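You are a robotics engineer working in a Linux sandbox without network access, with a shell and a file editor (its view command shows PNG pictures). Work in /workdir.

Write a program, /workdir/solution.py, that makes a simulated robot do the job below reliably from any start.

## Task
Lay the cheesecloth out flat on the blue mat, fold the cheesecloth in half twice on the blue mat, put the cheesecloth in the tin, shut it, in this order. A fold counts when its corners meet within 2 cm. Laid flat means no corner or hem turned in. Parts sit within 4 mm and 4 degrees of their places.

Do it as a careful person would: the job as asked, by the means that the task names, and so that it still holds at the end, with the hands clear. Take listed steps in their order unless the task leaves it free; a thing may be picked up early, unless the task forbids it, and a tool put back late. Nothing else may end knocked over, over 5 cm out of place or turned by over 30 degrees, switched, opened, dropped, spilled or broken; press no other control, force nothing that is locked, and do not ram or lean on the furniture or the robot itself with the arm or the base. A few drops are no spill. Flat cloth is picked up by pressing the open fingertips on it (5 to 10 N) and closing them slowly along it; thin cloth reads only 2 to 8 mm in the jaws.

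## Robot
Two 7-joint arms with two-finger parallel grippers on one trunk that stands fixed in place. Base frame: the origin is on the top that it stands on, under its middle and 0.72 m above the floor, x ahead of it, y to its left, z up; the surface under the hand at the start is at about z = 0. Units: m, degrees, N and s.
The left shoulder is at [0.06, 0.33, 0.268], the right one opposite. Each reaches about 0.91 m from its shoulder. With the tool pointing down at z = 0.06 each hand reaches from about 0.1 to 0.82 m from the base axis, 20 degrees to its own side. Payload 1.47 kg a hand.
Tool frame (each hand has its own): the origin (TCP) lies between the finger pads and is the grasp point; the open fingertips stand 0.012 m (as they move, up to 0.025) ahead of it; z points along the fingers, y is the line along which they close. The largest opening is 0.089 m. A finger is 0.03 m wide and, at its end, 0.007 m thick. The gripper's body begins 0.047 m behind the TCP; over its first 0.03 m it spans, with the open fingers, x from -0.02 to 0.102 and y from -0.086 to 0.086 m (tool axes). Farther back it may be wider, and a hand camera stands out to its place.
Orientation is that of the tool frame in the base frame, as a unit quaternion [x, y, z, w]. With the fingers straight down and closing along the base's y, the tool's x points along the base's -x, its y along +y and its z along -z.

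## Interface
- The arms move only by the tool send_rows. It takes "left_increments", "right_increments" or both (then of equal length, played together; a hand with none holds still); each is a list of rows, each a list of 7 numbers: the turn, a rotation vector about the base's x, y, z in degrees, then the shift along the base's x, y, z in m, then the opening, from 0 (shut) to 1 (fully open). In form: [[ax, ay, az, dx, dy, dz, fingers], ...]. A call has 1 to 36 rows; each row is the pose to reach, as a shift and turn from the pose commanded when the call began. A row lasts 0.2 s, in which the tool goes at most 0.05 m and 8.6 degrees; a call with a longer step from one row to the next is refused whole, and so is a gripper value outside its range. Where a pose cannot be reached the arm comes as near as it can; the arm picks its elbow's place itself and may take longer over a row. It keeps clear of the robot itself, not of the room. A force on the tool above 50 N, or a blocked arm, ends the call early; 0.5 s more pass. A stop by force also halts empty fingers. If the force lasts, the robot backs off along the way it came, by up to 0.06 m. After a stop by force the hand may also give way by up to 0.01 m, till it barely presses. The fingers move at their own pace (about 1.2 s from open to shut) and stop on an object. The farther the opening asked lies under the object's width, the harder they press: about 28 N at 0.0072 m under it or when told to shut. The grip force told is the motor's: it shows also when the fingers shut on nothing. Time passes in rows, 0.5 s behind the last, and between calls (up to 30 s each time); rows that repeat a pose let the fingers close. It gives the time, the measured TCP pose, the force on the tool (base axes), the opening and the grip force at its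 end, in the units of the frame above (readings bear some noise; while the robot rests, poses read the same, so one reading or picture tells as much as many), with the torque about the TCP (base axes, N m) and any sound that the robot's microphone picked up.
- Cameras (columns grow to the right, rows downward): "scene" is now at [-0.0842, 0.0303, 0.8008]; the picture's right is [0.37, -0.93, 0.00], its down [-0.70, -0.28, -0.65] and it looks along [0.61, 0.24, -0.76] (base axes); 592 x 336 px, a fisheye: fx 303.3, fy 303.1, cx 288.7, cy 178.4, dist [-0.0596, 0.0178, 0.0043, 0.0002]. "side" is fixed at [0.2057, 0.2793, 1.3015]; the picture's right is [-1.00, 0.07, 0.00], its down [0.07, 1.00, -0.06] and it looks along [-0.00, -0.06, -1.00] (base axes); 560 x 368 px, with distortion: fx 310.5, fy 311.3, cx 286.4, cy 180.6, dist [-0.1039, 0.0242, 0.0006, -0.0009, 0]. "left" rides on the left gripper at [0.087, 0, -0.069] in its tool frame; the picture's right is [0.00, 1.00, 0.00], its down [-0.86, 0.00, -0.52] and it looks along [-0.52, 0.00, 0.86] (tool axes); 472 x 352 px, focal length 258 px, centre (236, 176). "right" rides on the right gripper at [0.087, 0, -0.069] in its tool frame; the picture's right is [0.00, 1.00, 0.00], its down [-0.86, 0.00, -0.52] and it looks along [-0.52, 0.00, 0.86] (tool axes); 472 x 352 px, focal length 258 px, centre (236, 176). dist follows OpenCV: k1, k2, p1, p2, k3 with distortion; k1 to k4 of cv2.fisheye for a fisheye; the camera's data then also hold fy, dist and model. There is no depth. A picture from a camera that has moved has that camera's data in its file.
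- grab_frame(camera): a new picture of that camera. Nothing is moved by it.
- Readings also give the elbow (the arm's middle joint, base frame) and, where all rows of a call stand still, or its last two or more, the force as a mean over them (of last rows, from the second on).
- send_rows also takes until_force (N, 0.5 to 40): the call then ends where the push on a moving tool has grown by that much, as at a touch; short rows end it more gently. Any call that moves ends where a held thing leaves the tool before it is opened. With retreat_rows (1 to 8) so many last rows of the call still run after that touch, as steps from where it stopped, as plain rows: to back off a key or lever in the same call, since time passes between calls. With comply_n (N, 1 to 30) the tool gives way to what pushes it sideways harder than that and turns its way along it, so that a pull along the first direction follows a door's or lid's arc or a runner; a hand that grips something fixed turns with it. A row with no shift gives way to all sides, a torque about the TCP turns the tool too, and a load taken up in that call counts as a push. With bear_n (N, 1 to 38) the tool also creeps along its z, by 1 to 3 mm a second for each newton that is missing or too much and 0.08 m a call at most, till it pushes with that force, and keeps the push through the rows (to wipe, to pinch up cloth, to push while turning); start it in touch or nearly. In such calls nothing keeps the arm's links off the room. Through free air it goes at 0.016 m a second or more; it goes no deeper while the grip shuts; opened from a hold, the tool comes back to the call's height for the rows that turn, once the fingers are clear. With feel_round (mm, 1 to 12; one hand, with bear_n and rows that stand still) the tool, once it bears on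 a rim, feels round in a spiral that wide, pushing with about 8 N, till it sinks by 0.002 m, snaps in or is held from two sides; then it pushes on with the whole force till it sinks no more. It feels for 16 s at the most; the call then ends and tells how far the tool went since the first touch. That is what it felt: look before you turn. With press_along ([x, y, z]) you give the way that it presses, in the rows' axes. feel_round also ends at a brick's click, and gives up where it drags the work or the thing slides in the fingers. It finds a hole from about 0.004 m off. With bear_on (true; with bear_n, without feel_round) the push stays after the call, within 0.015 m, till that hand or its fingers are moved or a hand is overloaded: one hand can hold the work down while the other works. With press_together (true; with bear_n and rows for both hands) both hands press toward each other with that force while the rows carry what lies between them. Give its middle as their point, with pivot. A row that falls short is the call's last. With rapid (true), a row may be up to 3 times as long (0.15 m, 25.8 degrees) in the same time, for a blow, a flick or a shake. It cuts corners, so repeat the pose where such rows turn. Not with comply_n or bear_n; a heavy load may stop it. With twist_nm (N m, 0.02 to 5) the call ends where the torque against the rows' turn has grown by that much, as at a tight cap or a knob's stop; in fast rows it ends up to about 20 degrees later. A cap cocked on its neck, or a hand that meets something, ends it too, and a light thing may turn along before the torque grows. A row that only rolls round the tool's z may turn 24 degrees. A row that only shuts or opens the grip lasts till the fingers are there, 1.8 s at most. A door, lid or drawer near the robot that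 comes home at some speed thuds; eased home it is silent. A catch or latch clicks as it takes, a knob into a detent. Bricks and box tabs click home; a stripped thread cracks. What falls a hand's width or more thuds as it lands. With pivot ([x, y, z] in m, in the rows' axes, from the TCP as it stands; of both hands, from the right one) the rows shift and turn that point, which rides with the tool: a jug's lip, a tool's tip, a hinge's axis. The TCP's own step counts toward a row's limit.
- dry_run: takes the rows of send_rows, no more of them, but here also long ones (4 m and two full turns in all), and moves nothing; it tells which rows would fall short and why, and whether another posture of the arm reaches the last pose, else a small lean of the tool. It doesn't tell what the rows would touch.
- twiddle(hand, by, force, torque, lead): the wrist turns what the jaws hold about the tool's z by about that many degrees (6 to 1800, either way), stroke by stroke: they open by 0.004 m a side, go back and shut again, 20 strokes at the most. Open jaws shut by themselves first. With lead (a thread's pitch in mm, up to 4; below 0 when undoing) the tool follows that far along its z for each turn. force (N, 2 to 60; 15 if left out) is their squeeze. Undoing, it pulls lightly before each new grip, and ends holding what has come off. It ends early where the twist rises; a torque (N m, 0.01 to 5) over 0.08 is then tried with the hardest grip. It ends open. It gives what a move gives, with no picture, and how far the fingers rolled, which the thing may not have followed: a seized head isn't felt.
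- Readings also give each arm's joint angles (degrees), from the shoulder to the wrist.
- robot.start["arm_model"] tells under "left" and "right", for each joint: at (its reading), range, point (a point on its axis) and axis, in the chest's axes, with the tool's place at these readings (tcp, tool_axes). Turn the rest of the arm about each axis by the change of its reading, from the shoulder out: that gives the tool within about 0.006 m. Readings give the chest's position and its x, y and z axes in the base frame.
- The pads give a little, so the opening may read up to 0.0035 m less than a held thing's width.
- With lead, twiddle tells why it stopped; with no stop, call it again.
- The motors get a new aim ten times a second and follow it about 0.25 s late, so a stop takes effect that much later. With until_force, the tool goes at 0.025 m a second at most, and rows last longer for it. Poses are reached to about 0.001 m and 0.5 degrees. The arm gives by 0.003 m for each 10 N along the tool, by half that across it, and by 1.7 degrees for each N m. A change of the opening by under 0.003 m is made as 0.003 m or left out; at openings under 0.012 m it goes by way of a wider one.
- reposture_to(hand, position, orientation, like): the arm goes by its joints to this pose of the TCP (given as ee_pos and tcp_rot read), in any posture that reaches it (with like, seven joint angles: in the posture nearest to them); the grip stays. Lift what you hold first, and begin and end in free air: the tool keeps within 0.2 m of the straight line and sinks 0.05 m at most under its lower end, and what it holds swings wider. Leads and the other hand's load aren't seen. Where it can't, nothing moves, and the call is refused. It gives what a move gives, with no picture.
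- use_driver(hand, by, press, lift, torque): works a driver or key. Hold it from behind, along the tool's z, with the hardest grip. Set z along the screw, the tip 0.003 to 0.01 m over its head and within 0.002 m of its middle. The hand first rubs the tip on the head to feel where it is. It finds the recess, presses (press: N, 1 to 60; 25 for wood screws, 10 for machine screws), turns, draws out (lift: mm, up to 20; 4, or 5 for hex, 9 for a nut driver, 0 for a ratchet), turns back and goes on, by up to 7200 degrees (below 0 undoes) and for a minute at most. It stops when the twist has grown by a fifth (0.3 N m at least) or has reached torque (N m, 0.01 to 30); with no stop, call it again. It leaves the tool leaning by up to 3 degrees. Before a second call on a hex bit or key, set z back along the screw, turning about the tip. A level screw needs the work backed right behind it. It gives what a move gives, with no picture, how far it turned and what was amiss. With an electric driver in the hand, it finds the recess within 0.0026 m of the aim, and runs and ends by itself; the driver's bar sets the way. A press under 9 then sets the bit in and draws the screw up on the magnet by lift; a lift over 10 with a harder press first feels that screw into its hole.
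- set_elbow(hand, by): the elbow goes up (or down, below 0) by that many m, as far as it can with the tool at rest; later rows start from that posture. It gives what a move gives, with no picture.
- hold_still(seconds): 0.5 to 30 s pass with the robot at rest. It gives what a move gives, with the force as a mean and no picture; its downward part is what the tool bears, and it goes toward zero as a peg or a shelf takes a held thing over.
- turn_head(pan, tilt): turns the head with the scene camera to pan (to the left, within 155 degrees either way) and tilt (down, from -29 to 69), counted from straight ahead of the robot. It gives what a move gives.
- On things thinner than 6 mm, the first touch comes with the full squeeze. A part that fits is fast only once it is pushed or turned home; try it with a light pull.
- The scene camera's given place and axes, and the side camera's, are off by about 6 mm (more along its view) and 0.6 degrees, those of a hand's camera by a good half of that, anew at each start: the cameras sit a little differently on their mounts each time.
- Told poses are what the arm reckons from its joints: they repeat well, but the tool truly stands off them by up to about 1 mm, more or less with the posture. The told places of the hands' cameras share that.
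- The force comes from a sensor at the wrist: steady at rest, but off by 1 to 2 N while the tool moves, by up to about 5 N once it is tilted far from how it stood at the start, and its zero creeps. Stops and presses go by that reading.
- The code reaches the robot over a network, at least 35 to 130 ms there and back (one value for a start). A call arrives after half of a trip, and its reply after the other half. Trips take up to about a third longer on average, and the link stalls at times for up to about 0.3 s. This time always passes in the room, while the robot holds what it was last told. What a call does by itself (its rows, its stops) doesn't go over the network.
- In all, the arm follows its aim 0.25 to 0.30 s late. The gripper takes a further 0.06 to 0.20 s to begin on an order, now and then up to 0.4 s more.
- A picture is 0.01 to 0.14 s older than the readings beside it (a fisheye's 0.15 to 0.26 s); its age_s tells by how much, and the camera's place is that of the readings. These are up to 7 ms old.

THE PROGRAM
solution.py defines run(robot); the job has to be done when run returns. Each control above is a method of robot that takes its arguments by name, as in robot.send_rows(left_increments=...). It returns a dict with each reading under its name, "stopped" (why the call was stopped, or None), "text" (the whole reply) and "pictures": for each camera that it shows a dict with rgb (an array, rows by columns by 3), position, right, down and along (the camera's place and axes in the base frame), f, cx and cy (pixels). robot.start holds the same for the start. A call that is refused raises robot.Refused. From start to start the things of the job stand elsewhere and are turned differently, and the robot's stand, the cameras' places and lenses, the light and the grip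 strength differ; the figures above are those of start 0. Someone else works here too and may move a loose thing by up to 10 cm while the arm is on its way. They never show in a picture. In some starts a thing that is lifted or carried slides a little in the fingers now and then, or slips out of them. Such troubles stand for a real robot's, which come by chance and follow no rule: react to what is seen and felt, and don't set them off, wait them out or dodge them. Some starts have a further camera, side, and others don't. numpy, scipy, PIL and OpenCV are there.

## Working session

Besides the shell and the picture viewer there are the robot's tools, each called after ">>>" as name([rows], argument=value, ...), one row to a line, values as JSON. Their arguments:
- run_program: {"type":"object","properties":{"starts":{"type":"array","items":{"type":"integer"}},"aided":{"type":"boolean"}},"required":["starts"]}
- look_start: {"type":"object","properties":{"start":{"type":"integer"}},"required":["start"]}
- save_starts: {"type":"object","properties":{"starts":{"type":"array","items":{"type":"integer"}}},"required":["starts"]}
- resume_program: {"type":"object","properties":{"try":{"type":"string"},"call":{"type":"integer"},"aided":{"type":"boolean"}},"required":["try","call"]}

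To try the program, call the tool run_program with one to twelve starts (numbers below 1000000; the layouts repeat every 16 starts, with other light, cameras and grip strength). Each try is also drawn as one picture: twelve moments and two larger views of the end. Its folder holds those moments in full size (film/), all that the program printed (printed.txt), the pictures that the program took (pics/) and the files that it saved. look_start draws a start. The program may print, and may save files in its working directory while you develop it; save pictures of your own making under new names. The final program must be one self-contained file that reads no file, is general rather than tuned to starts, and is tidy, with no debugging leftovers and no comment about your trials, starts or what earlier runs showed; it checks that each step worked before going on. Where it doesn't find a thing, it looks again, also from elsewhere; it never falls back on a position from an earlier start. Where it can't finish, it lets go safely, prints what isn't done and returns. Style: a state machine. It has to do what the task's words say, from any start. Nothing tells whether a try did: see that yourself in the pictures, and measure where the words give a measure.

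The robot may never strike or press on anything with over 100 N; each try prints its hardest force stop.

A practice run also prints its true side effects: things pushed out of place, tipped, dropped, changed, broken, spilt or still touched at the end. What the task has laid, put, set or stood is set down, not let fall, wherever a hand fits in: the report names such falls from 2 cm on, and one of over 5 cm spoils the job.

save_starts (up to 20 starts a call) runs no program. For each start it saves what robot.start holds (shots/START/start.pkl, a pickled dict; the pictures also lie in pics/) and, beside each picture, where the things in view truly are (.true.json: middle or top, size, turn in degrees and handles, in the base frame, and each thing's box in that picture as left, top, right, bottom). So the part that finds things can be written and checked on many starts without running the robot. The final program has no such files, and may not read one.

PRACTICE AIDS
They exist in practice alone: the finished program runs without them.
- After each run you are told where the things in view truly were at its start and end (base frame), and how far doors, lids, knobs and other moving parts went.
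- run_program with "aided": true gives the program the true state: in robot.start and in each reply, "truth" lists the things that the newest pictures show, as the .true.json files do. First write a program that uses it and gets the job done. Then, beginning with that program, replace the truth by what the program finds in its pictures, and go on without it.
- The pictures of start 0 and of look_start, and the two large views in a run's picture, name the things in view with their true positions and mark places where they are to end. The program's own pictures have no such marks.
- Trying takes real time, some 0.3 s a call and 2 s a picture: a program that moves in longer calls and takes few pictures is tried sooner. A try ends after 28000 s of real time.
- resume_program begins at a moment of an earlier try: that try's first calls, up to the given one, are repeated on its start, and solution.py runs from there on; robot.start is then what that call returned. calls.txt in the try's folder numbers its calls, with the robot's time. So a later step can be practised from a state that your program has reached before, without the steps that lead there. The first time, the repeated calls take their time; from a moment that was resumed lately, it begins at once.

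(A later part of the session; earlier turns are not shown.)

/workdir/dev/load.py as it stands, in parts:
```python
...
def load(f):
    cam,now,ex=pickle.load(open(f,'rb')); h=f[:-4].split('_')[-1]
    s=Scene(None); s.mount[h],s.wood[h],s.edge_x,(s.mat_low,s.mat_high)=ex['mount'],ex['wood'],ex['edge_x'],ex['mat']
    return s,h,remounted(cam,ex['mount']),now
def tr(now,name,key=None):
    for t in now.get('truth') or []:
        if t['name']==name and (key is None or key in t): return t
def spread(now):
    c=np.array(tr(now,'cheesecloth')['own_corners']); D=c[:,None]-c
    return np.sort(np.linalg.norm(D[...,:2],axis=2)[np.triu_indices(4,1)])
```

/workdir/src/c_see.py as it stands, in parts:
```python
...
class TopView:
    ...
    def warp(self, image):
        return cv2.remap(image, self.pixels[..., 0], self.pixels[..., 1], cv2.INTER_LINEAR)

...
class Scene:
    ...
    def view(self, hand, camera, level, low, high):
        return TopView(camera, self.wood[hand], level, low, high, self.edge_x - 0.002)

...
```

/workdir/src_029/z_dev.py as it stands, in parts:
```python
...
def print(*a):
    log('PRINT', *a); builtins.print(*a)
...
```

```bash
cd /workdir/dev; for f in load.py t15.py t16.py t18.py seq.py mock.py mont.py; do echo "--- $f"; cat $f; done; ls
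```

```text
--- load.py
import sys,types,pickle,glob,re,numpy as np
np.set_printoptions(precision=4, suppress=True, linewidth=200)
mod=types.ModuleType('sol'); sys.modules['sol']=mod; G=mod.__dict__
exec(''.join(open(f'/workdir/src/{n}.py').read() for n in ('a_geo','b_body','c_see','d_job')),G)
from sol import *
def load(f):
    cam,now,ex=pickle.load(open(f,'rb')); h=f[:-4].split('_')[-1]
    s=Scene(None); s.mount[h],s.wood[h],s.edge_x,(s.mat_low,s.mat_high)=ex['mount'],ex['wood'],ex['edge_x'],ex['mat']
    return s,h,remounted(cam,ex['mount']),now
def tr(now,name,key=None):
    for t in now.get('truth') or []:
        if t['name']==name and (key is None or key in t): return t
def spread(now):
    c=np.array(tr(now,'cheesecloth')['own_corners']); D=c[:,None]-c
    return np.sort(np.linalg.norm(D[...,:2],axis=2)[np.triu_indices(4,1)])
--- t15.py
from load import *
from PIL import Image
ims=[]
for f in sorted(glob.glob('/workdir/runs/03[04]_*/p*_assess_*.pkl')):
    s,h,cam,now=load(f); c=s.cloth(h,cam)
    if c is None: continue
    b=c.box()
    if c.area<0.88*b.length*b.width: continue
    light=c.view.warp(np.log(cv2.GaussianBlur(cam['rgb'].astype(np.float32).mean(2),(0,0),0.8)+4))
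    dip=cv2.medianBlur(((light-3)*80).clip(0,255).astype(np.uint8),21)/80+3-light
    inner=ndimage.distance_transform_edt(c.mask&c.view.seen)>24
    out=[]
    for t in (0.05,0.08,0.12):
        m=largest(grown((dip>t)&inner,1)); bs=list(blobs(c.view,m)); out.append(round(bs[0].length*1e3) if bs else 0)
    d=spread(now); print(f[14:],f'{b.length:.3f} {b.width:.3f} fill {c.area/b.length/b.width:.3f}',out,(d[[0,1,5]]*1e3).round(),tr(now,'cheesecloth')['lies_open'])
--- t16.py
from load import *
from PIL import Image
rows=[]
for f in sorted(glob.glob('/workdir/runs/0[23][0-4]_*/p*_assess_right.pkl')+glob.glob('/workdir/runs/018_*/p*_assess_right.pkl')):
    try: s,h,cam,now=load(f)
    except Exception as e: continue
    c=s.cloth(h,cam)
    if c is None: continue
    b=c.box()
    if c.area<0.075 or 'p020' in f and '156' in f or '156' in f and ('p021' in f or 'p022' in f): continue
    T=np.array(tr(now,'cheesecloth')['own_corners']); yaw=wrap(b.yaw,90); out=[]
    for t in (135,-135,-45,45):
        k=b.corner_toward(unit(yaw+t)); gap=np.linalg.norm(c.edge-k,axis=1).min(); i=np.linalg.norm(T[:,:2]-k,axis=1).argmin()
        out.append(f'{gap*1e3:2.0f}/{length(T[i,:2]-k)*1e3:2.0f}/z{T[i,2]*1e3:2.0f}')
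    print(f[14:26],f[27:31],f'{b.length:.3f} {b.width:.3f} fill {c.area/b.length/b.width:.3f} yaw {yaw:4.1f}',*out,tr(now,'cheesecloth')['lies_open'],tr(now,'cheesecloth')['top_z'], 'margins',(np.r_[c.edge.min(0)-s.mat_low,s.mat_high-c.edge.max(0)]*1e3).round())
--- t18.py
from load import *
# tin from the hanging pose
for f in sorted(glob.glob('/workdir/runs/030_*/p*_stow_left.pkl')+glob.glob('/workdir/runs/034_*/p*_hang_left.pkl')):
    s,h,cam,now=load(f)
    if now['left_ee_pos'][2]<0.2 or now['left_finger_gap']>0.02: continue
    t=tr(now,'tin','centre'); m=np.array(t['centre'][:2]) if t else (s.mat_low+s.mat_high)/2+[0.077,0.34]
    print(f[14:],np.round(now['left_ee_pos'],2),m,s.measure_tin(s.shelf_view(cam,TIN_RIM),Box(m,0,.2,.2)))
# layers left behind
for d in sorted(glob.glob('/workdir/runs/03[04]_*')):
    F=sorted(glob.glob(d+'/p*_stow_left.pkl')+glob.glob(d+'/p*_fold_twice_left.pkl'))
    for f in F:
        s,h,cam,now=load(f); b=Body.__new__(Body); b.now=now; p=b.pose('left')
        if not (0.045<p.tips[2]<0.06 and now['left_finger_gap']<0.02): continue
        out=-unit(p.yaw+90) if 'stow' in f else unit(p.yaw+90)
        if 'stow' in f and out[0]<0: out=-out
        if 'fold' in f and out[1]>0: out=-out
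        place=p.tips[:2]+0.04*out
        v=s.view(h,cam,0.004,place-0.07,place+0.07); m=opened((v.blue>0.1)&(v.blue<0.3)&v.seen,3)
        along=(v.x-place[0])*out[0]+(v.y-place[1])*out[1]; side=(v.x-place[0])*out[1]-(v.y-place[1])*out[0]
        c=np.array(tr(now,'cheesecloth')['own_corners'])
        print(f[14:],(c[:,2]*1e3).round(),[int((m&(along>a)&(along<0.04)&(abs(side)<0.03)).sum()) for a in (-0.015,-0.005,0.005)],int((v.seen&(along>0)&(along<0.04)&(abs(side)<0.03)).sum()))
--- seq.py
import sys,re,glob,numpy as np
for d in sys.argv[1:]:
    out=[]; st=''
    for l in open(d+'/log.txt'):
        m=re.match(r'[\d.]+ == (\w+) \(stage (\d); call (\d+)',l)
        if m:
            st=m[1]; stage=int(m[2]); a={'take_heap':'\n   H','draw_out':'d','take_trailing_corner':'T','halve':'hv','take_side_corner':'S','lay':'L','smooth':'sm','fold_once':'F1','fold_twice':'F2','stow':'ST','check_stowed':'cs','take_lid':'lid','shut':'shut','fetch_back':'FB'}.get(st)
            if a: out.append(a+(f'@{m[3]}' if st in('take_heap','lay','fold_once','fold_twice','stow','take_lid') else ''))
            first=True; continue
        if l.startswith('     span'): out.append('s'+l.split()[1][2:])
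        elif l.startswith('     pinch'): out.append('p'+'/'.join('%.0f'%(float(x)*1e4) for x in re.findall(r': ([\d.e-]+)',l)))
        elif l.startswith('     scoop'): out.append('sc%.0f'%(float(l.split()[1])*1e4))
        elif l.startswith('PRINT') and ':' in l: out.append('!'+l.split(': ',1)[1].strip()[:28]+'!')
        m=re.match(r'[\d.]+ pic (\d+) (\w+) own (\[\[.*\]\]) open ([\d.]+)',l)
        if m and m[2] in('assess','check_stowed') and first and stage>0:
            first=False; c=np.array(eval(m[3]))[:,:2]; D=np.linalg.norm(c[:,None]-c,axis=2); s=np.sort(D[np.triu_indices(4,1)])
            out.append(f'[{m[1]}:'+(f'open {m[4]}' if stage==1 else f'{s[0]*1e3:.0f},{s[1]*1e3:.0f}' if stage==2 else f'{s[-1]*1e3:.0f}')+']')
    print(d[5:],' '.join(out))
--- mock.py
"""kinematic stand-in for the robot: draws rough pictures, checks that the program runs"""
import sys,pickle,os,numpy as np,glob,json,types,cv2
from scipy.spatial.transform import Rotation
src=open('/workdir/solution.py').read()
n=int(sys.argv[1]); os.makedirs(f'/tmp/mock/000_start{n}',exist_ok=True); os.chdir(f'/tmp/mock/000_start{n}')
for f in glob.glob('*'): os.remove(f)
mod=types.ModuleType('sol'); sys.modules['sol']=mod; G=mod.__dict__; exec(src,G)
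T={}
for f in glob.glob(f'/workdir/shots/{n%16}/pics/*.true.json'):
    for t in json.load(open(f))['things']: T.setdefault(t['name'],{}).update(t)
U=G['unit']; m=np.array(T['blue mat']['top'][:2]); far=m[0]+0.19
tin=m+[0.077,0.34]
LID={'c':np.array(T['tin lid']['centre'][:2]) if 'tin lid' in T else np.array([0.05,0.62]),'yaw':T.get('tin lid',{}).get('yaw',30),'top':0.018}
class R:
    class Refused(Exception): pass
    def __init__(s):
        s.start=pickle.load(open(f'/workdir/shots/{n%16}/start.pkl','rb')); s.start['truth']=[{'name':'cheesecloth','own_corners':[[*(tin+0.07),0.01]]*4}]
        s.now=dict(s.start); s.m={h:G['ArmModel'](h,s.start['arm_model'][h],np.array(s.start['chest position'])) for h in G['HANDS']}
    def rep(s,dt,stopped=None): s.now['time']+=dt; return {**s.now,'text':'','stopped':stopped,'pictures':{}}
    def set(s,h,p,r,like=None):
        P=types.SimpleNamespace(pos=p,rot=r); s.now[h+'_joint angles']=s.m[h].solve(like or s.now[h+'_joint angles'],P,8)[0].tolist()
        s.now[h+'_ee_pos']=p.tolist(); s.now[h+'_tcp_rot']=r.as_quat().tolist()
    def send_rows(s,**a):
        st=G['STATE'][0]; stopped=None
        for h in G['HANDS']:
            rows=a.get(h+'_increments')
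            if not rows: continue
            if 'until_force' in a: rows=rows[:max(1,len(rows)*(1 if st=='lay' else 2)//3)]; stopped='touch'
            assert len(rows)<=36; p0=np.array(s.now[h+'_ee_pos']); r0=Rotation.from_quat(s.now[h+'_tcp_rot']); last=(p0,r0)
            for row in rows:
                p,r=p0+row[3:6],Rotation.from_rotvec(row[:3],degrees=True)*r0
                assert np.linalg.norm(p-last[0])<=0.05 and np.degrees((r*last[1].inv()).magnitude())<=8.6 and 0<=row[6]<=1,row
                s.set(h,p,r); last=(p,r); s.now[h+'_finger_gap']=max(0.011 if st in('take_lid','shut') else 0.003,row[6]*0.0887)
            k=len(rows)
        return s.rep(k*0.2+0.6,stopped)
    def hold_still(s,seconds): return s.rep(seconds)
    def reposture_to(s,hand,position,orientation,like): s.set(hand,np.array(position),Rotation.from_quat(orientation),like); return s.rep(3)
    def grab_frame(s,camera):
        r=s.rep(0.1); job=G['JOB'][0]; st=G['STATE'][0]
        rot=Rotation.from_quat(s.now[camera+'_tcp_rot']); cam=dict(position=np.array(s.now[camera+'_ee_pos'])+rot.apply([0.087,0,-0.069]),right=rot.apply([0,1,0]),down=rot.apply([-0.856,0,-0.517]),along=rot.apply([-0.517,0,0.856]),f=258.4,cx=236,cy=176)
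        v,u=np.mgrid[:352*2,:472*2]; px=np.c_[u.ravel(),v.ravel()]/2-0.25; img=np.zeros((len(px),3),np.uint8); img[:]=(120,120,125)
        def poly(p,c,z=0.003):
            q=G['on_level'](cam,px,z); p=np.array(p); s_=np.array([G['cross'](b-a,q-a) for a,b in zip(p,np.roll(p,-1,0))])
            img[((s_>0).all(0)|(s_<0).all(0))]=c
        sq=np.array([[1,1],[-1,1],[-1,-1],[1,-1]]); rs=lambda c,y,a,b: c+(sq*[a,b])@np.array([U(y),U(y+90)])
        poly(rs([far+.03-1,0],0,1,2),(170,140,95),0); poly(m+sq*[0.19,0.2],(55,85,150))
        x=np.clip(far-0.12,0.32,0.38); A=np.array(T['cheesecloth']['own_corners'][3][:2]); d=G['heading'](A-T['cheesecloth']['centre'][:2])
        c=np.array([max(far-0.022-0.149,0.16+0.125),m[1]-0.025])
        shape={'take_trailing_corner':np.array([[x,-0.27],[x+0.09,0.0],[x,0.09],[x-0.09,0]]),
          'take_side_corner':np.array([[far,-0.21],[far,0.18],[far-0.21,-0.02]])}.get(st)
        if shape is None: shape=[np.array([A,A+0.11*U(d+135),A+0.2*U(d+160),A+0.22*U(d+180),A+0.2*U(d+200),A+0.11*U(d+225)]),c+sq*0.149,[min(far,.47)-.088,c[1]]+sq*[0.077,0.149],[min(far,.47)-.088,c[1]+.075]+sq*0.076,0][min(job.stage,3)]
        intin=st in('check_stowed','take_lid','shut','check_shut')
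        if not intin and not (st in('fold_twice','stow') and s.now['left_finger_gap']<0.01): poly(shape,(190,180,140),0.004)
        poly(tin+sq*0.107,(175,178,185),0.05)
        if intin: poly(tin+sq*0.076,(190,180,140),0.014)
        L=LID if st!='check_shut' else {'c':tin,'yaw':90,'top':0.053}
        poly(rs(L['c'],L['yaw'],.112,.112),(175,178,185),L['top']); poly(rs(L['c'],L['yaw'],.04,.007),(30,70,160),L['top']+0.02)
        cam['rgb']=cv2.resize(img.reshape(704,944,3),(472,352),interpolation=cv2.INTER_AREA); r['pictures']={camera:cam}
        return r
G['run'](R())
--- mont.py
import sys, glob, pickle
from PIL import Image, ImageDraw
def mont(files, out, cols=3, scale=1.0):
    ims=[]
    for f in files:
        if f.endswith('.pkl'): im=Image.fromarray(pickle.load(open(f,'rb'))[0]['rgb'])
        else: im=Image.open(f).convert('RGB')
        if scale!=1: im=im.resize((int(im.width*scale),int(im.height*scale)),Image.LANCZOS)
        ImageDraw.Draw(im).text((3,3),'/'.join(f.split('/')[-3:]).replace('runs/','').replace('pics/',''),fill=(255,0,0)); ims.append(im)
    w=max(i.width for i in ims); h=max(i.height for i in ims)
    cols=min(cols,len(ims))
    W=Image.new('RGB',(w*cols,h*((len(ims)+cols-1)//cols)))
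    for i,im in enumerate(ims): W.paste(im,((i%cols)*w,(i//cols)*h))
    W.save(out)
if __name__=='__main__':
    mont(sys.argv[4:], sys.argv[1], int(sys.argv[2]), float(sys.argv[3]))
base.py
brief.sh
draw.py
e1.py
e2.py
e3.py
e4.py
e5.py
e6.py
e7.py
kin.py
lib.py
load.py
mock.py
mont.py
ov.py
seq.py
t1.py
t10.py
t11.py
t12.py
t13.py
t14.py
t15.py
t16.py
t17.py
t18.py
t2.py
t3.py
t4.py
t5.py
t6.py
t7.py
t8.py
t9.py
vis.py
```

```bash
cd /workdir; ls runs | tr '\n' ' ' | fold -w 200; echo; python3 dev/seq.py runs/034_* | cut -c1-260 | head -80
```

```text
002_start0 003_start0 003_start1 003_start2 003_start3 003_start4 003_start5 003_start6 003_start7 004_start1 005_start0 005_start16 005_start19 005_start3 005_start32 005_start35 005_start4 005_start
48 005_start5 005_start51 005_start6 005_start7 006_start0 006_start3 006_start4 006_start5 006_start6 006_start7 007_start0 007_start16 007_start32 007_start48 007_start64 007_start80 008_start0 008_
start1 008_start2 008_start3 008_start4 008_start6 009_start0 009_start1 009_start13 009_start2 009_start3 009_start4 010_start0 010_start1 010_start13 010_start2 010_start3 010_start4 011_start0 011_
start1 011_start13 011_start2 011_start3 011_start4 012_start0 013_start1 013_start2 013_start3 013_start4 013_start5 013_start6 014_start1 014_start2 014_start3 014_start4 014_start5 014_start6 015_s
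tart2 015_start3 015_start4 015_start5 015_start6 015_start7 018_start101 018_start102 018_start104 018_start105 018_start106 018_start107 018_start108 018_start109 018_start110 018_start111 018_start
112 018_start113 019_start113 020_start113 020_start114 020_start116 020_start118 020_start125 020_start126 021_start114 021_start116 021_start118 021_start119 021_start125 021_start126 022_start116 0
23_start116 024_start116 025_start116 026_start116 027_start116 028_start116 029_start116 030_start142 030_start143 030_start144 030_start146 030_start148 030_start150 031_start148 032_start148 033_st
art148 034_start150 034_start151 034_start152 034_start153 034_start154 034_start155 034_start156 034_start157 034_start158 034_start159 034_start162 034_start163 
034_start150 
   H@23 p29 d T p31 s350 hv S p29 L@48 s213 [13:open 1.0] F1@59 p24/29 s278 [14:6,8] F2@77 sc65 sc43 [20:8] ST@104 sc41 !a layer was missed! [24:11] ST@117 sc41 cs [30:17]
034_start151 
   H@23 p29 d T p29 s361 hv S p32 L@48 s212 [13:open 1.0] F1@60 p29/29 s280 [14:1,2] F2@77 sc108 sc59 [18:16] ST@99 sc52 cs [24:9]
034_start152 
   H@21 p27 d T p27 s367 hv S p27 L@46 s213 [12:open 0.99] F1@58 p27/27 !the right hand holds no clot! [13:12,50] !the cloth does not lie as it! 
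   H@77 p40 d T p32 s218 d T p27 s378 hv S p27 L@118 s214 [18:open 0.98] F1@129 p27/27 s270 [19:7,8] F2@146 sc64 sc44 [25:8] ST@173 sc44 cs [31:39] !the packet does not lie fold! !lay the cloth out flat, fold!
034_start153 
   H@21 p30 d T p70 s371 hv S p30 L@46 s212 [12:open 1.0] F1@57 p30/30 s278 [13:5,8] F2@75 sc104 sc111 [17:21] ST@97 sc48 !a layer was missed! [21:30] ST@110 sc41 cs [27:36]
034_start154 
   H@21 p28 d T p35 s346 hv S p28 L@46 s212 [12:open 0.98] F1@56 p28/28 s281 [13:8,8] F2@74 sc38 sc35 [19:12] ST@101 sc53 cs [25:24]
034_start155 
   H@21 p0 !the heap was missed! 
   H@28 p24 d T p44 s331 d T p27 s334 d T p41 s359 hv S p31 L@80 s213 [15:open 0.99] F1@90 p27/27 s282 [16:4,5] F2@108 sc68 sc119 [20:19] ST@130 sc51 cs [26:12] !the packet does not lie fold!
034_start156 
   H@21 p29 d T p29 s324 d T p24 s310 d T p24 s350 hv S p29 L@74 !the hands would come too nea! 
   H@83 p29 d T p24 s320 d T p33 s353 hv S p33 L@120 s199 [19:open 0.98] !the cloth does not lie as it! 
   H@137 p29 d T p35 s373 hv S p68 L@166 s171 !the hands do not hold the en! !lay the cloth out flat, fold!
034_start157 
   H@21 p28 d T p28 s362 hv S p28 L@46 s213 [12:open 1.0] F1@58 p28/28 s280 [13:4,7] F2@75 sc105 sc112 [17:15] ST@97 sc53 !a layer was missed! [21:13] ST@111 sc47 cs [27:7]
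034_start158 
   H@21 p24 d T p29 s363 hv S p29 L@46 s213 [12:open 1.0] F1@58 p29/29 s281 [13:4,5] F2@75 sc109 sc61 [19:127] ST@102 sc35 !a layer was missed! [23:118] ST@116 sc48 cs [29:133] !the packet does not lie fold!
034_start159 
   H@21 p33 d T p33 s305 d T p33 s323 d T p29 s340 hv S p29 L@74 s200 [14:open 0.96] F1@85 p29/29 s271 [15:2,9] F2@102 sc92 sc29 [19:178] ST@124 sc40 !a layer was missed! [23:169] ST@138 sc40 cs [29:179] !the packet does not lie fold!
034_start162 
   H@21 p31 d T p31 s315 d T p28 s316 d T p28 s361 hv S p31 L@73 s213 [14:open 1.0] F1@84 p25/25 s266 [15:1,6] F2@101 sc64 sc64 [21:10] ST@128 sc39 !a layer was missed! [25:9] ST@142 sc48 cs [31:12]
034_start163 
   H@21 p28 d T p28 s366 hv S p32 L@46 s213 [12:open 0.99] F1@58 p28/28 s269 [13:9,9] F2@75 sc52 sc44 [17:10] ST@97 sc64 !a layer was missed! [21:20] ST@111 sc44 cs [27:23]
```

```bash
cd /workdir; for s in 150 151 152 154 155 157 162 163; do echo "=== $s"; grep -E "RES|PRINT" runs/034_start$s/log.txt | sed -e 's/hand \[[^]]*\]//' | cut -c1-150 | awk '/RES stow/{p=1} p'; done
```

```text
=== 150
RES stow 0.03
RES scooped  [0.447 0.311 0.004] [[4, -7, 5], [2, -3, 9], [5, -4, 19]] 2D 8 3D 20 g 0.0041 0.0888 12.0 [0.04, -0.01, 0.0]
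PRINT stow: a layer was missed
RES stow 0.03
RES scooped  [0.442 0.303 0.007] [[8, -1, 13], [6, 3, 20], [10, -2, 25]] 2D 10 3D 27 g 0.0041 0.0888 10.4 [0.03, 0.01, 0.0]
RES peek  [0.41  0.273 0.056] [[7, -1, 13], [6, 3, 21], [10, -1, 25]] 2D 10 3D 27 g 0.0036 0.0888 0.2 [0.08, 0.0, -0.03]
RES hang  [0.334 0.476 0.266] [[9, 0, 13], [8, 4, 20], [13, 1, 24]] 2D 13 3D 27 g 0.0036 0.0888 0.6 [0.13, -0.14, 0.01]
RES land  [0.447 0.589 0.017] [[9, 0, 13], [8, 4, 20], [13, 1, 25]] 2D 13 3D 28 g 0.0036 0.0888 1.3 [0.05, -0.14, 0.02]
RES freed  [0.46  0.603 0.005] [[8, 1, 3], [15, 6, 12], [14, -5, 14]] 2D 16 3D 20 g 0.0235 0.0888 0.6 [0.05, -0.1, 0.03]
RES pressed  [0.46  0.603 0.005] [[9, 2, 3], [16, 7, 9], [15, -4, 12]] 2D 17 3D 20 g 0.0 0.0888 0.4 [0.02, -0.04, -0.01]
PRINT ['check_stowed'] 931
=== 151
RES stow 0.04
RES scooped  [0.432 0.376 0.005] [[2, -1, 2], [-6, 6, 5], [2, 7, 31]] 2D 11 3D 32 g 0.0052 0.0887 12.6 [-0.12, -0.06, 0.05]
RES peek  [0.405 0.339 0.053] [[2, 0, 3], [-6, 6, 5], [2, 9, 32]] 2D 10 3D 33 g 0.0043 0.0887 -0.9 [-0.13, -0.16, 0.08]
RES hang  [0.289 0.52  0.255] [[3, -1, 3], [-4, 7, 5], [7, 10, 31]] 2D 12 3D 33 g 0.004 0.0887 -1.1 [-0.17, -0.21, 0.18]
RES land  [0.395 0.627 0.015] [[3, -1, 3], [-4, 7, 5], [6, 10, 31]] 2D 12 3D 33 g 0.0043 0.0887 -0.3 [-0.13, -0.18, 0.16]
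RES freed  [0.415 0.646 0.005] [[3, 4, 0], [-3, 7, 0], [1, 5, 19]] 2D 8 3D 20 g 0.0236 0.0887 -1.0 [-0.19, -0.2, 0.13]
RES pressed  [0.415 0.646 0.005] [[3, 5, 0], [-3, 8, 0], [1, 6, 15]] 2D 9 3D 16 g 0.0 0.0887 0.0 [-0.06, 0.03, -0.01]
PRINT ['check_stowed'] 931
=== 152
RES stow 0.035
RES scooped  [0.436 0.372 0.004] [[4, -7, 0], [4, -2, 16], [5, -2, 22]] 2D 8 3D 23 g 0.0044 0.0888 11.9 [-0.1, 0.08, -0.02]
RES peek  [0.447 0.385 0.004] [[-39, -48, 50], [-39, -43, 65], [-38, -43, 72]] 2D 62 3D 92 g 0.0036 0.0888 -0.5 [-0.11, 0.09, -0.02]
RES hang  [0.384 0.551 0.033] [[-94, -33, 227], [-92, -26, 241], [-91, -25, 248]] 2D 100 3D 265 g 0.0036 0.0888 -0.7 [-0.04, 0.08, -0.04]
RES land  [0.426 0.609 0.005] [[-26, 20, 10], [-25, 27, 25], [-23, 27, 31]] 2D 37 3D 47 g 0.0036 0.0888 -0.1 [0.0, 0.13, -0.08]
RES freed  [0.426 0.609 0.005] [[-16, 29, 0], [-13, 36, 15], [-15, 31, 20]] 2D 38 3D 41 g 0.0244 0.0888 -0.9 [-0.07, 0.17, -0.06]
RES pressed  [0.426 0.609 0.005] [[-20, 27, 0], [-11, 37, 10], [-13, 31, 14]] 2D 39 3D 40 g 0.0 0.0888 -0.5 [0.06, 0.1, -0.02]
PRINT check_stowed: the packet does not lie folded in the tin
PRINT Not done: lay the cloth out flat, fold it once, fold it again, put it in the tin, shut the tin
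PRINT ['give_up'] 1403
=== 154
RES stow 0.04
RES scooped  [0.438 0.301 0.005] [[4, -4, -1], [4, -2, 5], [4, 5, 29]] 2D 9 3D 31 g 0.0053 0.0886 10.9 [0.12, -0.08, -0.02]
RES peek  [0.404 0.272 0.054] [[4, -4, -1], [4, -2, 5], [5, 5, 29]] 2D 9 3D 31 g 0.0049 0.0886 -0.2 [0.13, -0.13, -0.01]
RES hang  [0.334 0.476 0.255] [[4, -5, -2], [5, -2, 5], [7, 7, 28]] 2D 12 3D 32 g 0.0049 0.0886 -0.3 [0.13, -0.09, -0.03]
RES land  [0.44  0.583 0.017] [[4, -5, -2], [4, -2, 4], [7, 7, 28]] 2D 12 3D 32 g 0.0049 0.0886 0.2 [0.14, -0.15, -0.01]
RES freed  [0.443 0.592 0.01 ] [[7, 2, -5], [20, 11, 4], [17, 8, 18]] 2D 23 3D 26 g 0.0245 0.0886 -0.6 [0.13, -0.05, -0.06]
RES pressed  [0.443 0.594 0.005] [[9, -5, 0], [22, 10, 0], [17, 8, 15]] 2D 24 3D 24 g 0.0 0.0886 0.4 [0.08, -0.01, -0.02]
PRINT ['check_stowed'] 864
=== 155
RES stow 0.035
RES scooped  [0.442 0.327 0.005] [[2, -2, 1], [2, 1, 11], [0, 4, 20]] 2D 6 3D 20 g 0.0051 0.0887 9.7 [-0.24, 0.16, 0.02]
RES peek  [0.409 0.294 0.053] [[2, -1, 1], [2, 2, 12], [1, 5, 20]] 2D 6 3D 21 g 0.0041 0.0887 -1.0 [-0.05, 0.01, 0.0]
RES hang  [0.332 0.475 0.26 ] [[2, -2, 1], [4, 2, 11], [3, 6, 19]] 2D 8 3D 20 g 0.0041 0.0887 -0.7 [-0.03, -0.02, 0.03]
RES land  [0.443 0.585 0.016] [[3, -2, 1], [4, 2, 11], [3, 6, 19]] 2D 8 3D 20 g 0.0041 0.0887 -0.2 [-0.03, 0.02, 0.02]
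RES freed  [0.463 0.6   0.005] [[1, 2, 0], [-7, -4, 15], [-8, -5, 19]] 2D 11 3D 22 g 0.0235 0.0887 -0.8 [-0.05, 0.04, 0.0]
RES pressed  [0.464 0.601 0.005] [[4, 2, 0], [-6, -3, 11], [-7, -3, 14]] 2D 12 3D 18 g 0.0 0.0887 -0.3 [-0.03, 0.01, -0.01]
PRINT check_stowed: the packet does not lie folded in the tin
PRINT ['check_stowed'] 1184
=== 157
RES stow 0.04
RES scooped  [0.432 0.271 0.004] [[3, -3, 1], [-1, 8, 25], [-1, 6, 28]] 2D 12 3D 29 g 0.0053 0.0887 11.5 [0.11, 0.03, -0.05]
PRINT stow: a layer was missed
RES stow 0.04
RES scooped  [0.43  0.268 0.007] [[6, -1, 7], [6, 8, 32], [8, 5, 37]] 2D 10 3D 38 g 0.0047 0.0887 11.2 [0.2, 0.13, -0.09]
RES peek  [0.403 0.23  0.056] [[6, -1, 6], [7, 9, 31], [9, 6, 37]] 2D 11 3D 39 g 0.0043 0.0887 0.2 [0.12, -0.06, -0.02]
RES hang  [0.285 0.427 0.257] [[6, -2, 6], [11, 9, 30], [13, 7, 36]] 2D 15 3D 39 g 0.0043 0.0887 0.0 [0.12, -0.03, 0.02]
RES land  [0.39  0.533 0.018] [[6, -2, 6], [11, 9, 30], [13, 7, 36]] 2D 15 3D 39 g 0.0043 0.0887 0.7 [0.08, -0.01, 0.01]
RES freed  [0.419 0.556 0.005] [[4, 3, 0], [2, 6, 13], [2, 1, 15]] 2D 6 3D 15 g 0.0239 0.0887 0.1 [0.12, -0.01, -0.03]
RES pressed  [0.42  0.556 0.005] [[4, 4, 0], [2, 7, 11], [1, 1, 14]] 2D 7 3D 15 g 0.0 0.0887 0.0 [0.04, -0.04, -0.01]
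PRINT ['check_stowed'] 930
=== 162
RES stow 0.03
RES scooped  [0.44  0.368 0.004] [[3, -3, 7], [0, 0, 11], [5, -1, 22]] 2D 5 3D 23 g 0.0039 0.0888 11.7 [-0.02, 0.09, 0.02]
PRINT stow: a layer was missed
RES stow 0.03
RES scooped  [0.437 0.364 0.008] [[5, -4, -1], [5, 5, 20], [8, 0, 23]] 2D 9 3D 25 g 0.0048 0.0888 12.9 [-0.03, 0.1, -0.01]
RES peek  [0.405 0.333 0.057] [[5, -4, -1], [5, 5, 19], [9, 0, 23]] 2D 9 3D 25 g 0.0039 0.0888 -0.5 [-0.02, 0.05, 0.02]
RES hang  [0.286 0.527 0.268] [[4, -5, -1], [5, 6, 18], [10, 1, 22]] 2D 11 3D 25 g 0.0039 0.0888 -0.6 [0.08, 0.03, 0.0]
RES land  [0.398 0.64  0.02 ] [[5, -5, -2], [6, 6, 18], [10, 1, 22]] 2D 11 3D 25 g 0.0039 0.0888 0.0 [-0.01, 0.02, 0.03]
RES freed  [0.412 0.656 0.005] [[5, -2, 0], [9, 4, 14], [9, -9, 20]] 2D 13 3D 24 g 0.0235 0.0888 -0.7 [0.02, 0.05, 0.02]
RES pressed  [0.413 0.657 0.005] [[4, -2, 0], [8, 4, 13], [9, -8, 16]] 2D 12 3D 20 g 0.0 0.0888 -0.4 [0.05, 0.07, 0.01]
PRINT ['check_stowed'] 1125
=== 163
RES stow 0.04
RES scooped  [0.43  0.369 0.004] [[5, -5, 0], [6, -1, 23], [1, 4, 31]] 2D 10 3D 33 g 0.0064 0.0884 10.6 [-0.02, 0.08, -0.06]
PRINT stow: a layer was missed
RES stow 0.04
RES scooped  [0.429 0.366 0.004] [[6, -5, 2], [10, 4, 31], [9, 5, 38]] 2D 11 3D 39 g 0.0044 0.0884 13.1 [0.06, 0.13, -0.07]
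RES peek  [0.398 0.332 0.052] [[6, -5, 2], [10, 4, 31], [9, 5, 38]] 2D 11 3D 39 g 0.004 0.0884 -0.3 [0.0, 0.09, -0.04]
RES hang  [0.283 0.527 0.253] [[6, -6, 2], [13, 6, 30], [12, 7, 37]] 2D 14 3D 40 g 0.004 0.0884 -0.8 [0.06, 0.07, -0.03]
RES land  [0.389 0.633 0.015] [[6, -5, 2], [13, 6, 30], [12, 7, 36]] 2D 14 3D 39 g 0.004 0.0884 -0.2 [0.01, 0.06, -0.01]
RES freed  [0.409 0.653 0.005] [[1, -11, 1], [7, 4, 26], [7, -2, 26]] 2D 16 3D 30 g 0.024 0.0884 -0.5 [-0.02, 0.13, -0.06]
RES pressed  [0.409 0.653 0.005] [[-3, -12, 1], [10, 7, 15], [9, 0, 16]] 2D 23 3D 27 g 0.0 0.0884 -0.1 [-0.09, 0.06, -0.01]
PRINT ['check_stowed'] 895
```

```bash
cd /workdir; for s in 150 151 153 154 155 157 158 159 162 163; do echo "=== $s"; grep -E "RES|PRINT" runs/034_start$s/log.txt | awk '/RES stow/{exit} 1' | grep -v "RES pin" | sed -e 's/\] \[0\.[0-9]* *0\.[0-9]* *\(0\.[0-9]*\) *\]/] z0=\1/' | cut -c1-135 | grep -vE "lifted|peek"; done
```

```text
=== 150
RES fold2 fast 0
RES strip hand [0.436 0.175 0.246] z0=0.004 [[8, -1, 1], [8, -298, 1], [2, -298, 0]] 2D 298 3D 298 g 0.0883 0.0888 0.5 [0.02, -0.03, 0.
RES scooped hand [0.45  0.063 0.005] z0=0.004 [[8, -1, 1], [5, -261, 6], [0, -260, 0]] 2D 261 3D 261 g 0.0065 0.0043 10.4 [0.01, 0.09, 
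RES land hand [0.452 0.281 0.014] z0=0.004 [[8, -2, 6], [4, -37, 14], [-1, -38, 8]] 2D 38 3D 40 g 0.0055 0.0041 2.1 [-0.02, 0.0, 0.01]
RES open hand [0.451 0.302 0.015] z0=0.004 [[8, -1, 1], [5, -2, 14], [1, -14, 19]] 2D 15 3D 24 g 0.0396 0.0403 0.1 [-0.01, 0.0, 0.0]
RES swept hand [0.451 0.35  0.011] z0=0.004 [[8, -2, 1], [5, 2, 2], [1, -1, 4]] 2D 8 3D 8 g 0.0396 0.0401 0.0 [-0.02, 0.02, 0.0]
RES pressed hand [0.451 0.335 0.055] z0=0.004 [[8, -1, 0], [5, 2, 8], [2, -4, 13]] 2D 8 3D 15 g 0.0396 0.0403 0.0 [0.01, 0.04, 0.0]
=== 151
RES fold2 fast 1
RES strip hand [0.43  0.225 0.246] z0=0.004 [[1, -1, 3], [4, -296, 3], [4, -298, 0]] 2D 298 3D 298 g 0.0887 0.0887 -0.2 [-0.03, -0.03, 
RES scooped hand [0.441 0.109 0.004] z0=0.004 [[0, 0, 3], [1, -265, 13], [-1, -263, 0]] 2D 265 3D 265 g 0.0108 0.0059 12.6 [-0.22, 0.17
RES open hand [0.435 0.362 0.009] z0=0.004 [[0, -1, 2], [-7, 0, 12], [-7, -35, 3]] 2D 36 3D 36 g 0.04 0.0403 3.7 [-0.07, -0.09, 0.01]
RES swept hand [0.437 0.401 0.01 ] z0=0.004 [[1, 0, 2], [-8, 4, 4], [2, -23, 6]] 2D 29 3D 29 g 0.04 0.0403 0.3 [-0.04, -0.01, 0.01]
RES pressed hand [0.436 0.387 0.055] z0=0.004 [[1, -1, 2], [-7, 3, 5], [-2, -12, 20]] 2D 16 3D 23 g 0.04 0.0403 0.2 [-0.05, 0.01, 0.01]
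=== 153
RES fold2 fast 1
RES strip hand [0.435 0.175 0.246] z0=0.004 [[7, -3, 1], [10, -298, 4], [5, -298, 0]] 2D 298 3D 298 g 0.0888 0.0888 0.6 [-0.05, 0.02, 0
RES scooped hand [0.45  0.061 0.005] z0=0.004 [[8, -3, 1], [9, -264, 12], [4, -263, 0]] 2D 264 3D 264 g 0.0104 0.0111 11.8 [-0.24, 0.11
RES open hand [0.447 0.312 0.009] z0=0.004 [[8, -2, 7], [4, -4, 12], [0, -38, 3]] 2D 38 3D 38 g 0.0396 0.04 3.9 [-0.11, -0.05, 0.0]
RES swept hand [0.448 0.352 0.01 ] z0=0.004 [[8, 0, 1], [5, -3, 12], [7, -32, 7]] 2D 33 3D 33 g 0.04 0.04 1.8 [-0.1, 0.02, 0.02]
RES pressed hand [0.448 0.338 0.054] z0=0.004 [[8, 0, 2], [3, 0, 4], [6, -20, 23]] 2D 21 3D 31 g 0.0396 0.04 0.9 [-0.03, 0.01, 0.0]
=== 154
RES fold2 fast 0
RES strip hand [0.435 0.175 0.246] z0=0.004 [[8, 1, 0], [7, -293, 9], [0, -297, 0]] 2D 298 3D 298 g 0.0886 0.0889 0.1 [-0.02, -0.09, 0.
RES scooped hand [0.451 0.061 0.004] z0=0.004 [[8, 1, 0], [3, -260, 25], [-4, -258, 0]] 2D 261 3D 262 g 0.0038 0.0035 11.9 [0.04, -0.01
RES land hand [0.451 0.281 0.014] z0=0.004 [[8, -1, 0], [4, -34, 34], [-4, -35, 11]] 2D 36 3D 48 g 0.0032 0.0032 1.9 [0.04, -0.09, -0.0
RES open hand [0.452 0.301 0.015] z0=0.004 [[8, -1, 0], [5, 0, 2], [-5, -20, 21]] 2D 23 3D 31 g 0.0399 0.0395 0.5 [0.08, -0.04, -0.02]
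RES swept hand [0.451 0.35  0.011] z0=0.004 [[9, 0, 2], [6, 1, 3], [-5, 4, 4]] 2D 15 3D 15 g 0.0399 0.0395 0.4 [0.02, -0.04, 0.0]
RES pressed hand [0.451 0.335 0.054] z0=0.004 [[8, 0, 0], [6, 0, 2], [-4, -2, 17]] 2D 12 3D 21 g 0.0399 0.0395 0.1 [0.03, -0.09, -0.02]
=== 155
PRINT take_heap: the heap was missed
RES fold2 fast 1
RES strip hand [0.436 0.174 0.246] z0=0.004 [[2, -4, 1], [5, -297, 4], [0, -298, 0]] 2D 298 3D 298 g 0.0887 0.0887 -0.2 [0.01, -0.01, 0
RES scooped hand [0.449 0.065 0.005] z0=0.004 [[1, -4, 1], [-1, -263, 6], [-4, -263, 0]] 2D 263 3D 263 g 0.0068 0.0119 12.6 [-0.02, 0.0
RES open hand [0.442 0.313 0.009] z0=0.004 [[1, -2, 1], [-9, -12, 14], [-16, -28, 23]] 2D 32 3D 40 g 0.0401 0.0394 3.5 [-0.09, -0.06, -
RES swept hand [0.444 0.356 0.011] z0=0.004 [[2, -1, 1], [-9, -7, 3], [-16, -5, 6]] 2D 18 3D 19 g 0.0394 0.0394 0.2 [0.0, 0.02, 0.0]
RES pressed hand [0.443 0.34  0.055] z0=0.004 [[2, -1, 1], [-9, -7, 8], [-14, -12, 20]] 2D 19 3D 27 g 0.0394 0.0394 0.0 [-0.01, 0.01, 0
=== 157
RES fold2 fast 1
RES strip hand [0.363 0.124 0.227] z0=0.004 [[3, -2, 1], [6, -296, 2], [-1, -298, 0]] 2D 298 3D 298 g 0.0887 0.0887 -0.2 [0.02, -0.03, 
RES scooped hand [0.444 0.008 0.005] z0=0.004 [[3, -2, 1], [3, -266, 7], [-6, -265, 0]] 2D 266 3D 266 g 0.0105 0.0112 12.4 [-0.12, 0.11
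RES open hand [0.442 0.26  0.009] z0=0.004 [[3, -1, 1], [-2, 0, 14], [-13, -14, 23]] 2D 21 3D 30 g 0.0409 0.04 4.6 [-0.07, -0.11, -0.03
RES swept hand [0.442 0.301 0.011] z0=0.004 [[3, 0, 1], [-4, 4, 6], [-11, -6, 18]] 2D 15 3D 23 g 0.0403 0.04 0.3 [0.04, -0.03, -0.01]
RES pressed hand [0.441 0.286 0.054] z0=0.004 [[3, -1, 1], [-4, 1, 13], [-9, -10, 20]] 2D 15 3D 24 g 0.0403 0.04 0.2 [0.05, -0.01, -0.0
=== 158
RES fold2 fast 0
RES strip hand [0.367 0.123 0.227] z0=0.004 [[3, -3, 1], [5, -297, 4], [0, -298, 0]] 2D 298 3D 298 g 0.0888 0.0888 0.3 [-0.09, 0.06, -0
RES scooped hand [0.449 0.012 0.005] z0=0.004 [[2, -3, 1], [1, -267, 19], [-3, -264, 0]] 2D 267 3D 268 g 0.0109 0.0061 12.2 [-0.24, 0.2
RES land hand [0.45  0.23  0.014] z0=0.004 [[3, -4, 1], [1, -45, 31], [-55, -113, 6]] 2D 126 3D 126 g 0.0109 0.0045 0.2 [-0.05, 0.11, 0
RES open hand [0.45  0.251 0.016] z0=0.004 [[3, -3, 1], [-1, 1, 6], [-56, -112, 6]] 2D 126 3D 126 g 0.04 0.0397 0.0 [-0.05, 0.08, -0.01
RES swept hand [0.45  0.299 0.011] z0=0.004 [[2, -3, 1], [-2, 1, 3], [-58, -112, 6]] 2D 126 3D 126 g 0.04 0.0397 0.0 [-0.01, 0.1, 0.0]
RES pressed hand [0.449 0.284 0.055] z0=0.004 [[2, -3, 1], [-1, 1, 3], [-71, -105, 5]] 2D 127 3D 127 g 0.04 0.0397 0.1 [-0.04, 0.08, -0
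=== 159
RES fold2 fast 1
RES strip hand [0.431 0.225 0.246] z0=0.004 [[2, -1, 5], [3, -296, 7], [-5, -293, 0]] 2D 296 3D 296 g 0.0889 0.0889 -0.3 [0.08, 0.0, -0
RES scooped hand [0.444 0.119 0.004] z0=0.004 [[3, -1, 5], [1, -261, 26], [-8, -263, 0]] 2D 263 3D 263 g 0.0092 0.0029 12.2 [-0.11, 0.0
RES open hand [0.437 0.37  0.008] z0=0.004 [[2, -3, 11], [-5, -4, 11], [-99, -148, 9]] 2D 178 3D 178 g 0.0405 0.0396 1.8 [-0.01, 0.01, 
RES swept hand [0.44  0.412 0.01 ] z0=0.004 [[3, -1, 3], [-2, -1, 4], [-103, -146, 9]] 2D 180 3D 180 g 0.0405 0.0396 -0.3 [0.02, 0.0, -
RES pressed hand [0.44  0.397 0.053] z0=0.004 [[3, -2, 3], [-3, -2, 4], [-116, -135, 12]] 2D 178 3D 179 g 0.0405 0.0396 -0.6 [0.0, -0.0
=== 162
RES fold2 fast 0
RES strip hand [0.43  0.226 0.246] z0=0.004 [[5, -4, 3], [4, -297, 4], [4, -298, 0]] 2D 298 3D 298 g 0.0888 0.0885 0.0 [-0.01, 0.04, 0.
RES scooped hand [0.44  0.123 0.004] z0=0.004 [[5, -4, 3], [0, -261, 4], [-4, -260, 4]] 2D 261 3D 261 g 0.0064 0.0064 12.0 [0.05, 0.11,
RES land hand [0.441 0.339 0.015] z0=0.004 [[3, -3, 8], [1, -43, 14], [-3, -42, 13]] 2D 43 3D 45 g 0.0039 0.0045 3.2 [-0.02, 0.06, 0.02
RES open hand [0.439 0.359 0.015] z0=0.004 [[4, -3, 3], [4, -5, 17], [0, -30, 19]] 2D 30 3D 36 g 0.0403 0.0395 -0.2 [0.03, 0.07, 0.02]
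RES swept hand [0.439 0.408 0.012] z0=0.004 [[4, -2, 1], [5, 3, 4], [2, -6, 14]] 2D 9 3D 15 g 0.0403 0.0395 -0.2 [0.0, 0.06, 0.03]
RES pressed hand [0.439 0.393 0.055] z0=0.004 [[4, -2, 1], [5, 2, 8], [2, -8, 15]] 2D 10 3D 17 g 0.0403 0.0395 -0.3 [0.0, 0.07, 0.02]
=== 163
RES fold2 fast 1
RES strip hand [0.431 0.225 0.246] z0=0.004 [[8, -3, 1], [11, -299, 2], [2, -297, 0]] 2D 299 3D 299 g 0.0888 0.0888 0.2 [-0.07, -0.02, 
RES scooped hand [0.448 0.12  0.004] z0=0.004 [[8, -4, 0], [8, -258, 3], [-2, -257, 0]] 2D 258 3D 258 g 0.0052 0.0044 12.5 [0.03, -0.06
RES open hand [0.441 0.365 0.009] z0=0.004 [[6, -4, 4], [6, -17, 22], [-4, -25, 21]] 2D 25 3D 33 g 0.0396 0.04 2.4 [-0.07, -0.06, -0.01
RES swept hand [0.443 0.409 0.011] z0=0.004 [[5, -2, 1], [3, 3, 2], [-6, 2, 4]] 2D 12 3D 12 g 0.0396 0.04 -0.2 [-0.01, -0.04, 0.0]
RES pressed hand [0.443 0.394 0.054] z0=0.004 [[5, -2, 0], [3, 1, 10], [-5, -3, 15]] 2D 10 3D 18 g 0.0396 0.04 -0.4 [-0.02, -0.05, -0.0
```

```bash
cd /workdir/dev; ls /workdir/runs/03[04]_*/p*_check_stowed_left.pkl | awk -F/ '{print $4"/"$5}' | tr '\n' ' '; python3 - <<'E'
from load import *
import mont,os
fs=[]
for d in sorted(glob.glob('/workdir/runs/03[04]_*')):
    F=sorted(glob.glob(d+'/p*_check_stowed_left.pkl'))
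    if F: fs.append(F[-1])
print(len(fs))
ims=[]
from PIL import Image, ImageDraw
for f in fs:
    s,h,cam,now=load(f); t=np.array(tr(now,'tin','centre')['centre'][:2])
    v=s.view(h,cam,0.012,t-0.14,t+0.14)
    rgb=v.warp(cam['rgb']); b=(np.clip(v.blue/0.5,0,1)*255).astype(np.uint8); b=cv2.applyColorMap(b,cv2.COLORMAP_JET)[...,::-1]
    im=Image.fromarray(np.hstack([rgb,b])); ImageDraw.Draw(im).text((2,2),f[14:26]+' %.0f'%(spread(now)[-1]*1e3),fill=(255,0,0)); ims.append(im)
w,h=ims[0].size; W=Image.new('RGB',(w*3,h*((len(ims)+2)//3)))
for i,im in enumerate(ims): W.paste(im,((i%3)*w,(i//3)*h))
W.save('/tmp/m1.png')
E
```

```text
030_start142/p030_check_stowed_left.pkl 030_start142/p031_check_stowed_left.pkl 030_start144/p024_check_stowed_left.pkl 030_start144/p025_check_stowed_left.pkl 030_start146/p032_check_stowed_left.pkl 030_start146/p033_check_stowed_left.pkl 030_start148/p030_check_stowed_left.pkl 030_start148/p031_check_stowed_left.pkl 034_start150/p030_check_stowed_left.pkl 034_start150/p031_check_stowed_left.pkl 034_start151/p024_check_stowed_left.pkl 034_start151/p025_check_stowed_left.pkl 034_start152/p031_check_stowed_left.pkl 034_start152/p032_check_stowed_left.pkl 034_start153/p027_check_stowed_left.pkl 034_start153/p028_check_stowed_left.pkl 034_start154/p025_check_stowed_left.pkl 034_start154/p026_check_stowed_left.pkl 034_start155/p026_check_stowed_left.pkl 034_start155/p027_check_stowed_left.pkl 034_start157/p027_check_stowed_left.pkl 034_start157/p028_check_stowed_left.pkl 034_start158/p029_check_stowed_left.pkl 034_start158/p030_check_stowed_left.pkl 034_start159/p029_check_stowed_left.pkl 034_start159/p030_check_stowed_left.pkl 034_start162/p031_check_stowed_left.pkl 034_start162/p032_check_stowed_left.pkl 034_start163/p027_check_stowed_left.pkl 034_start163/p028_check_stowed_left.pkl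 15
```

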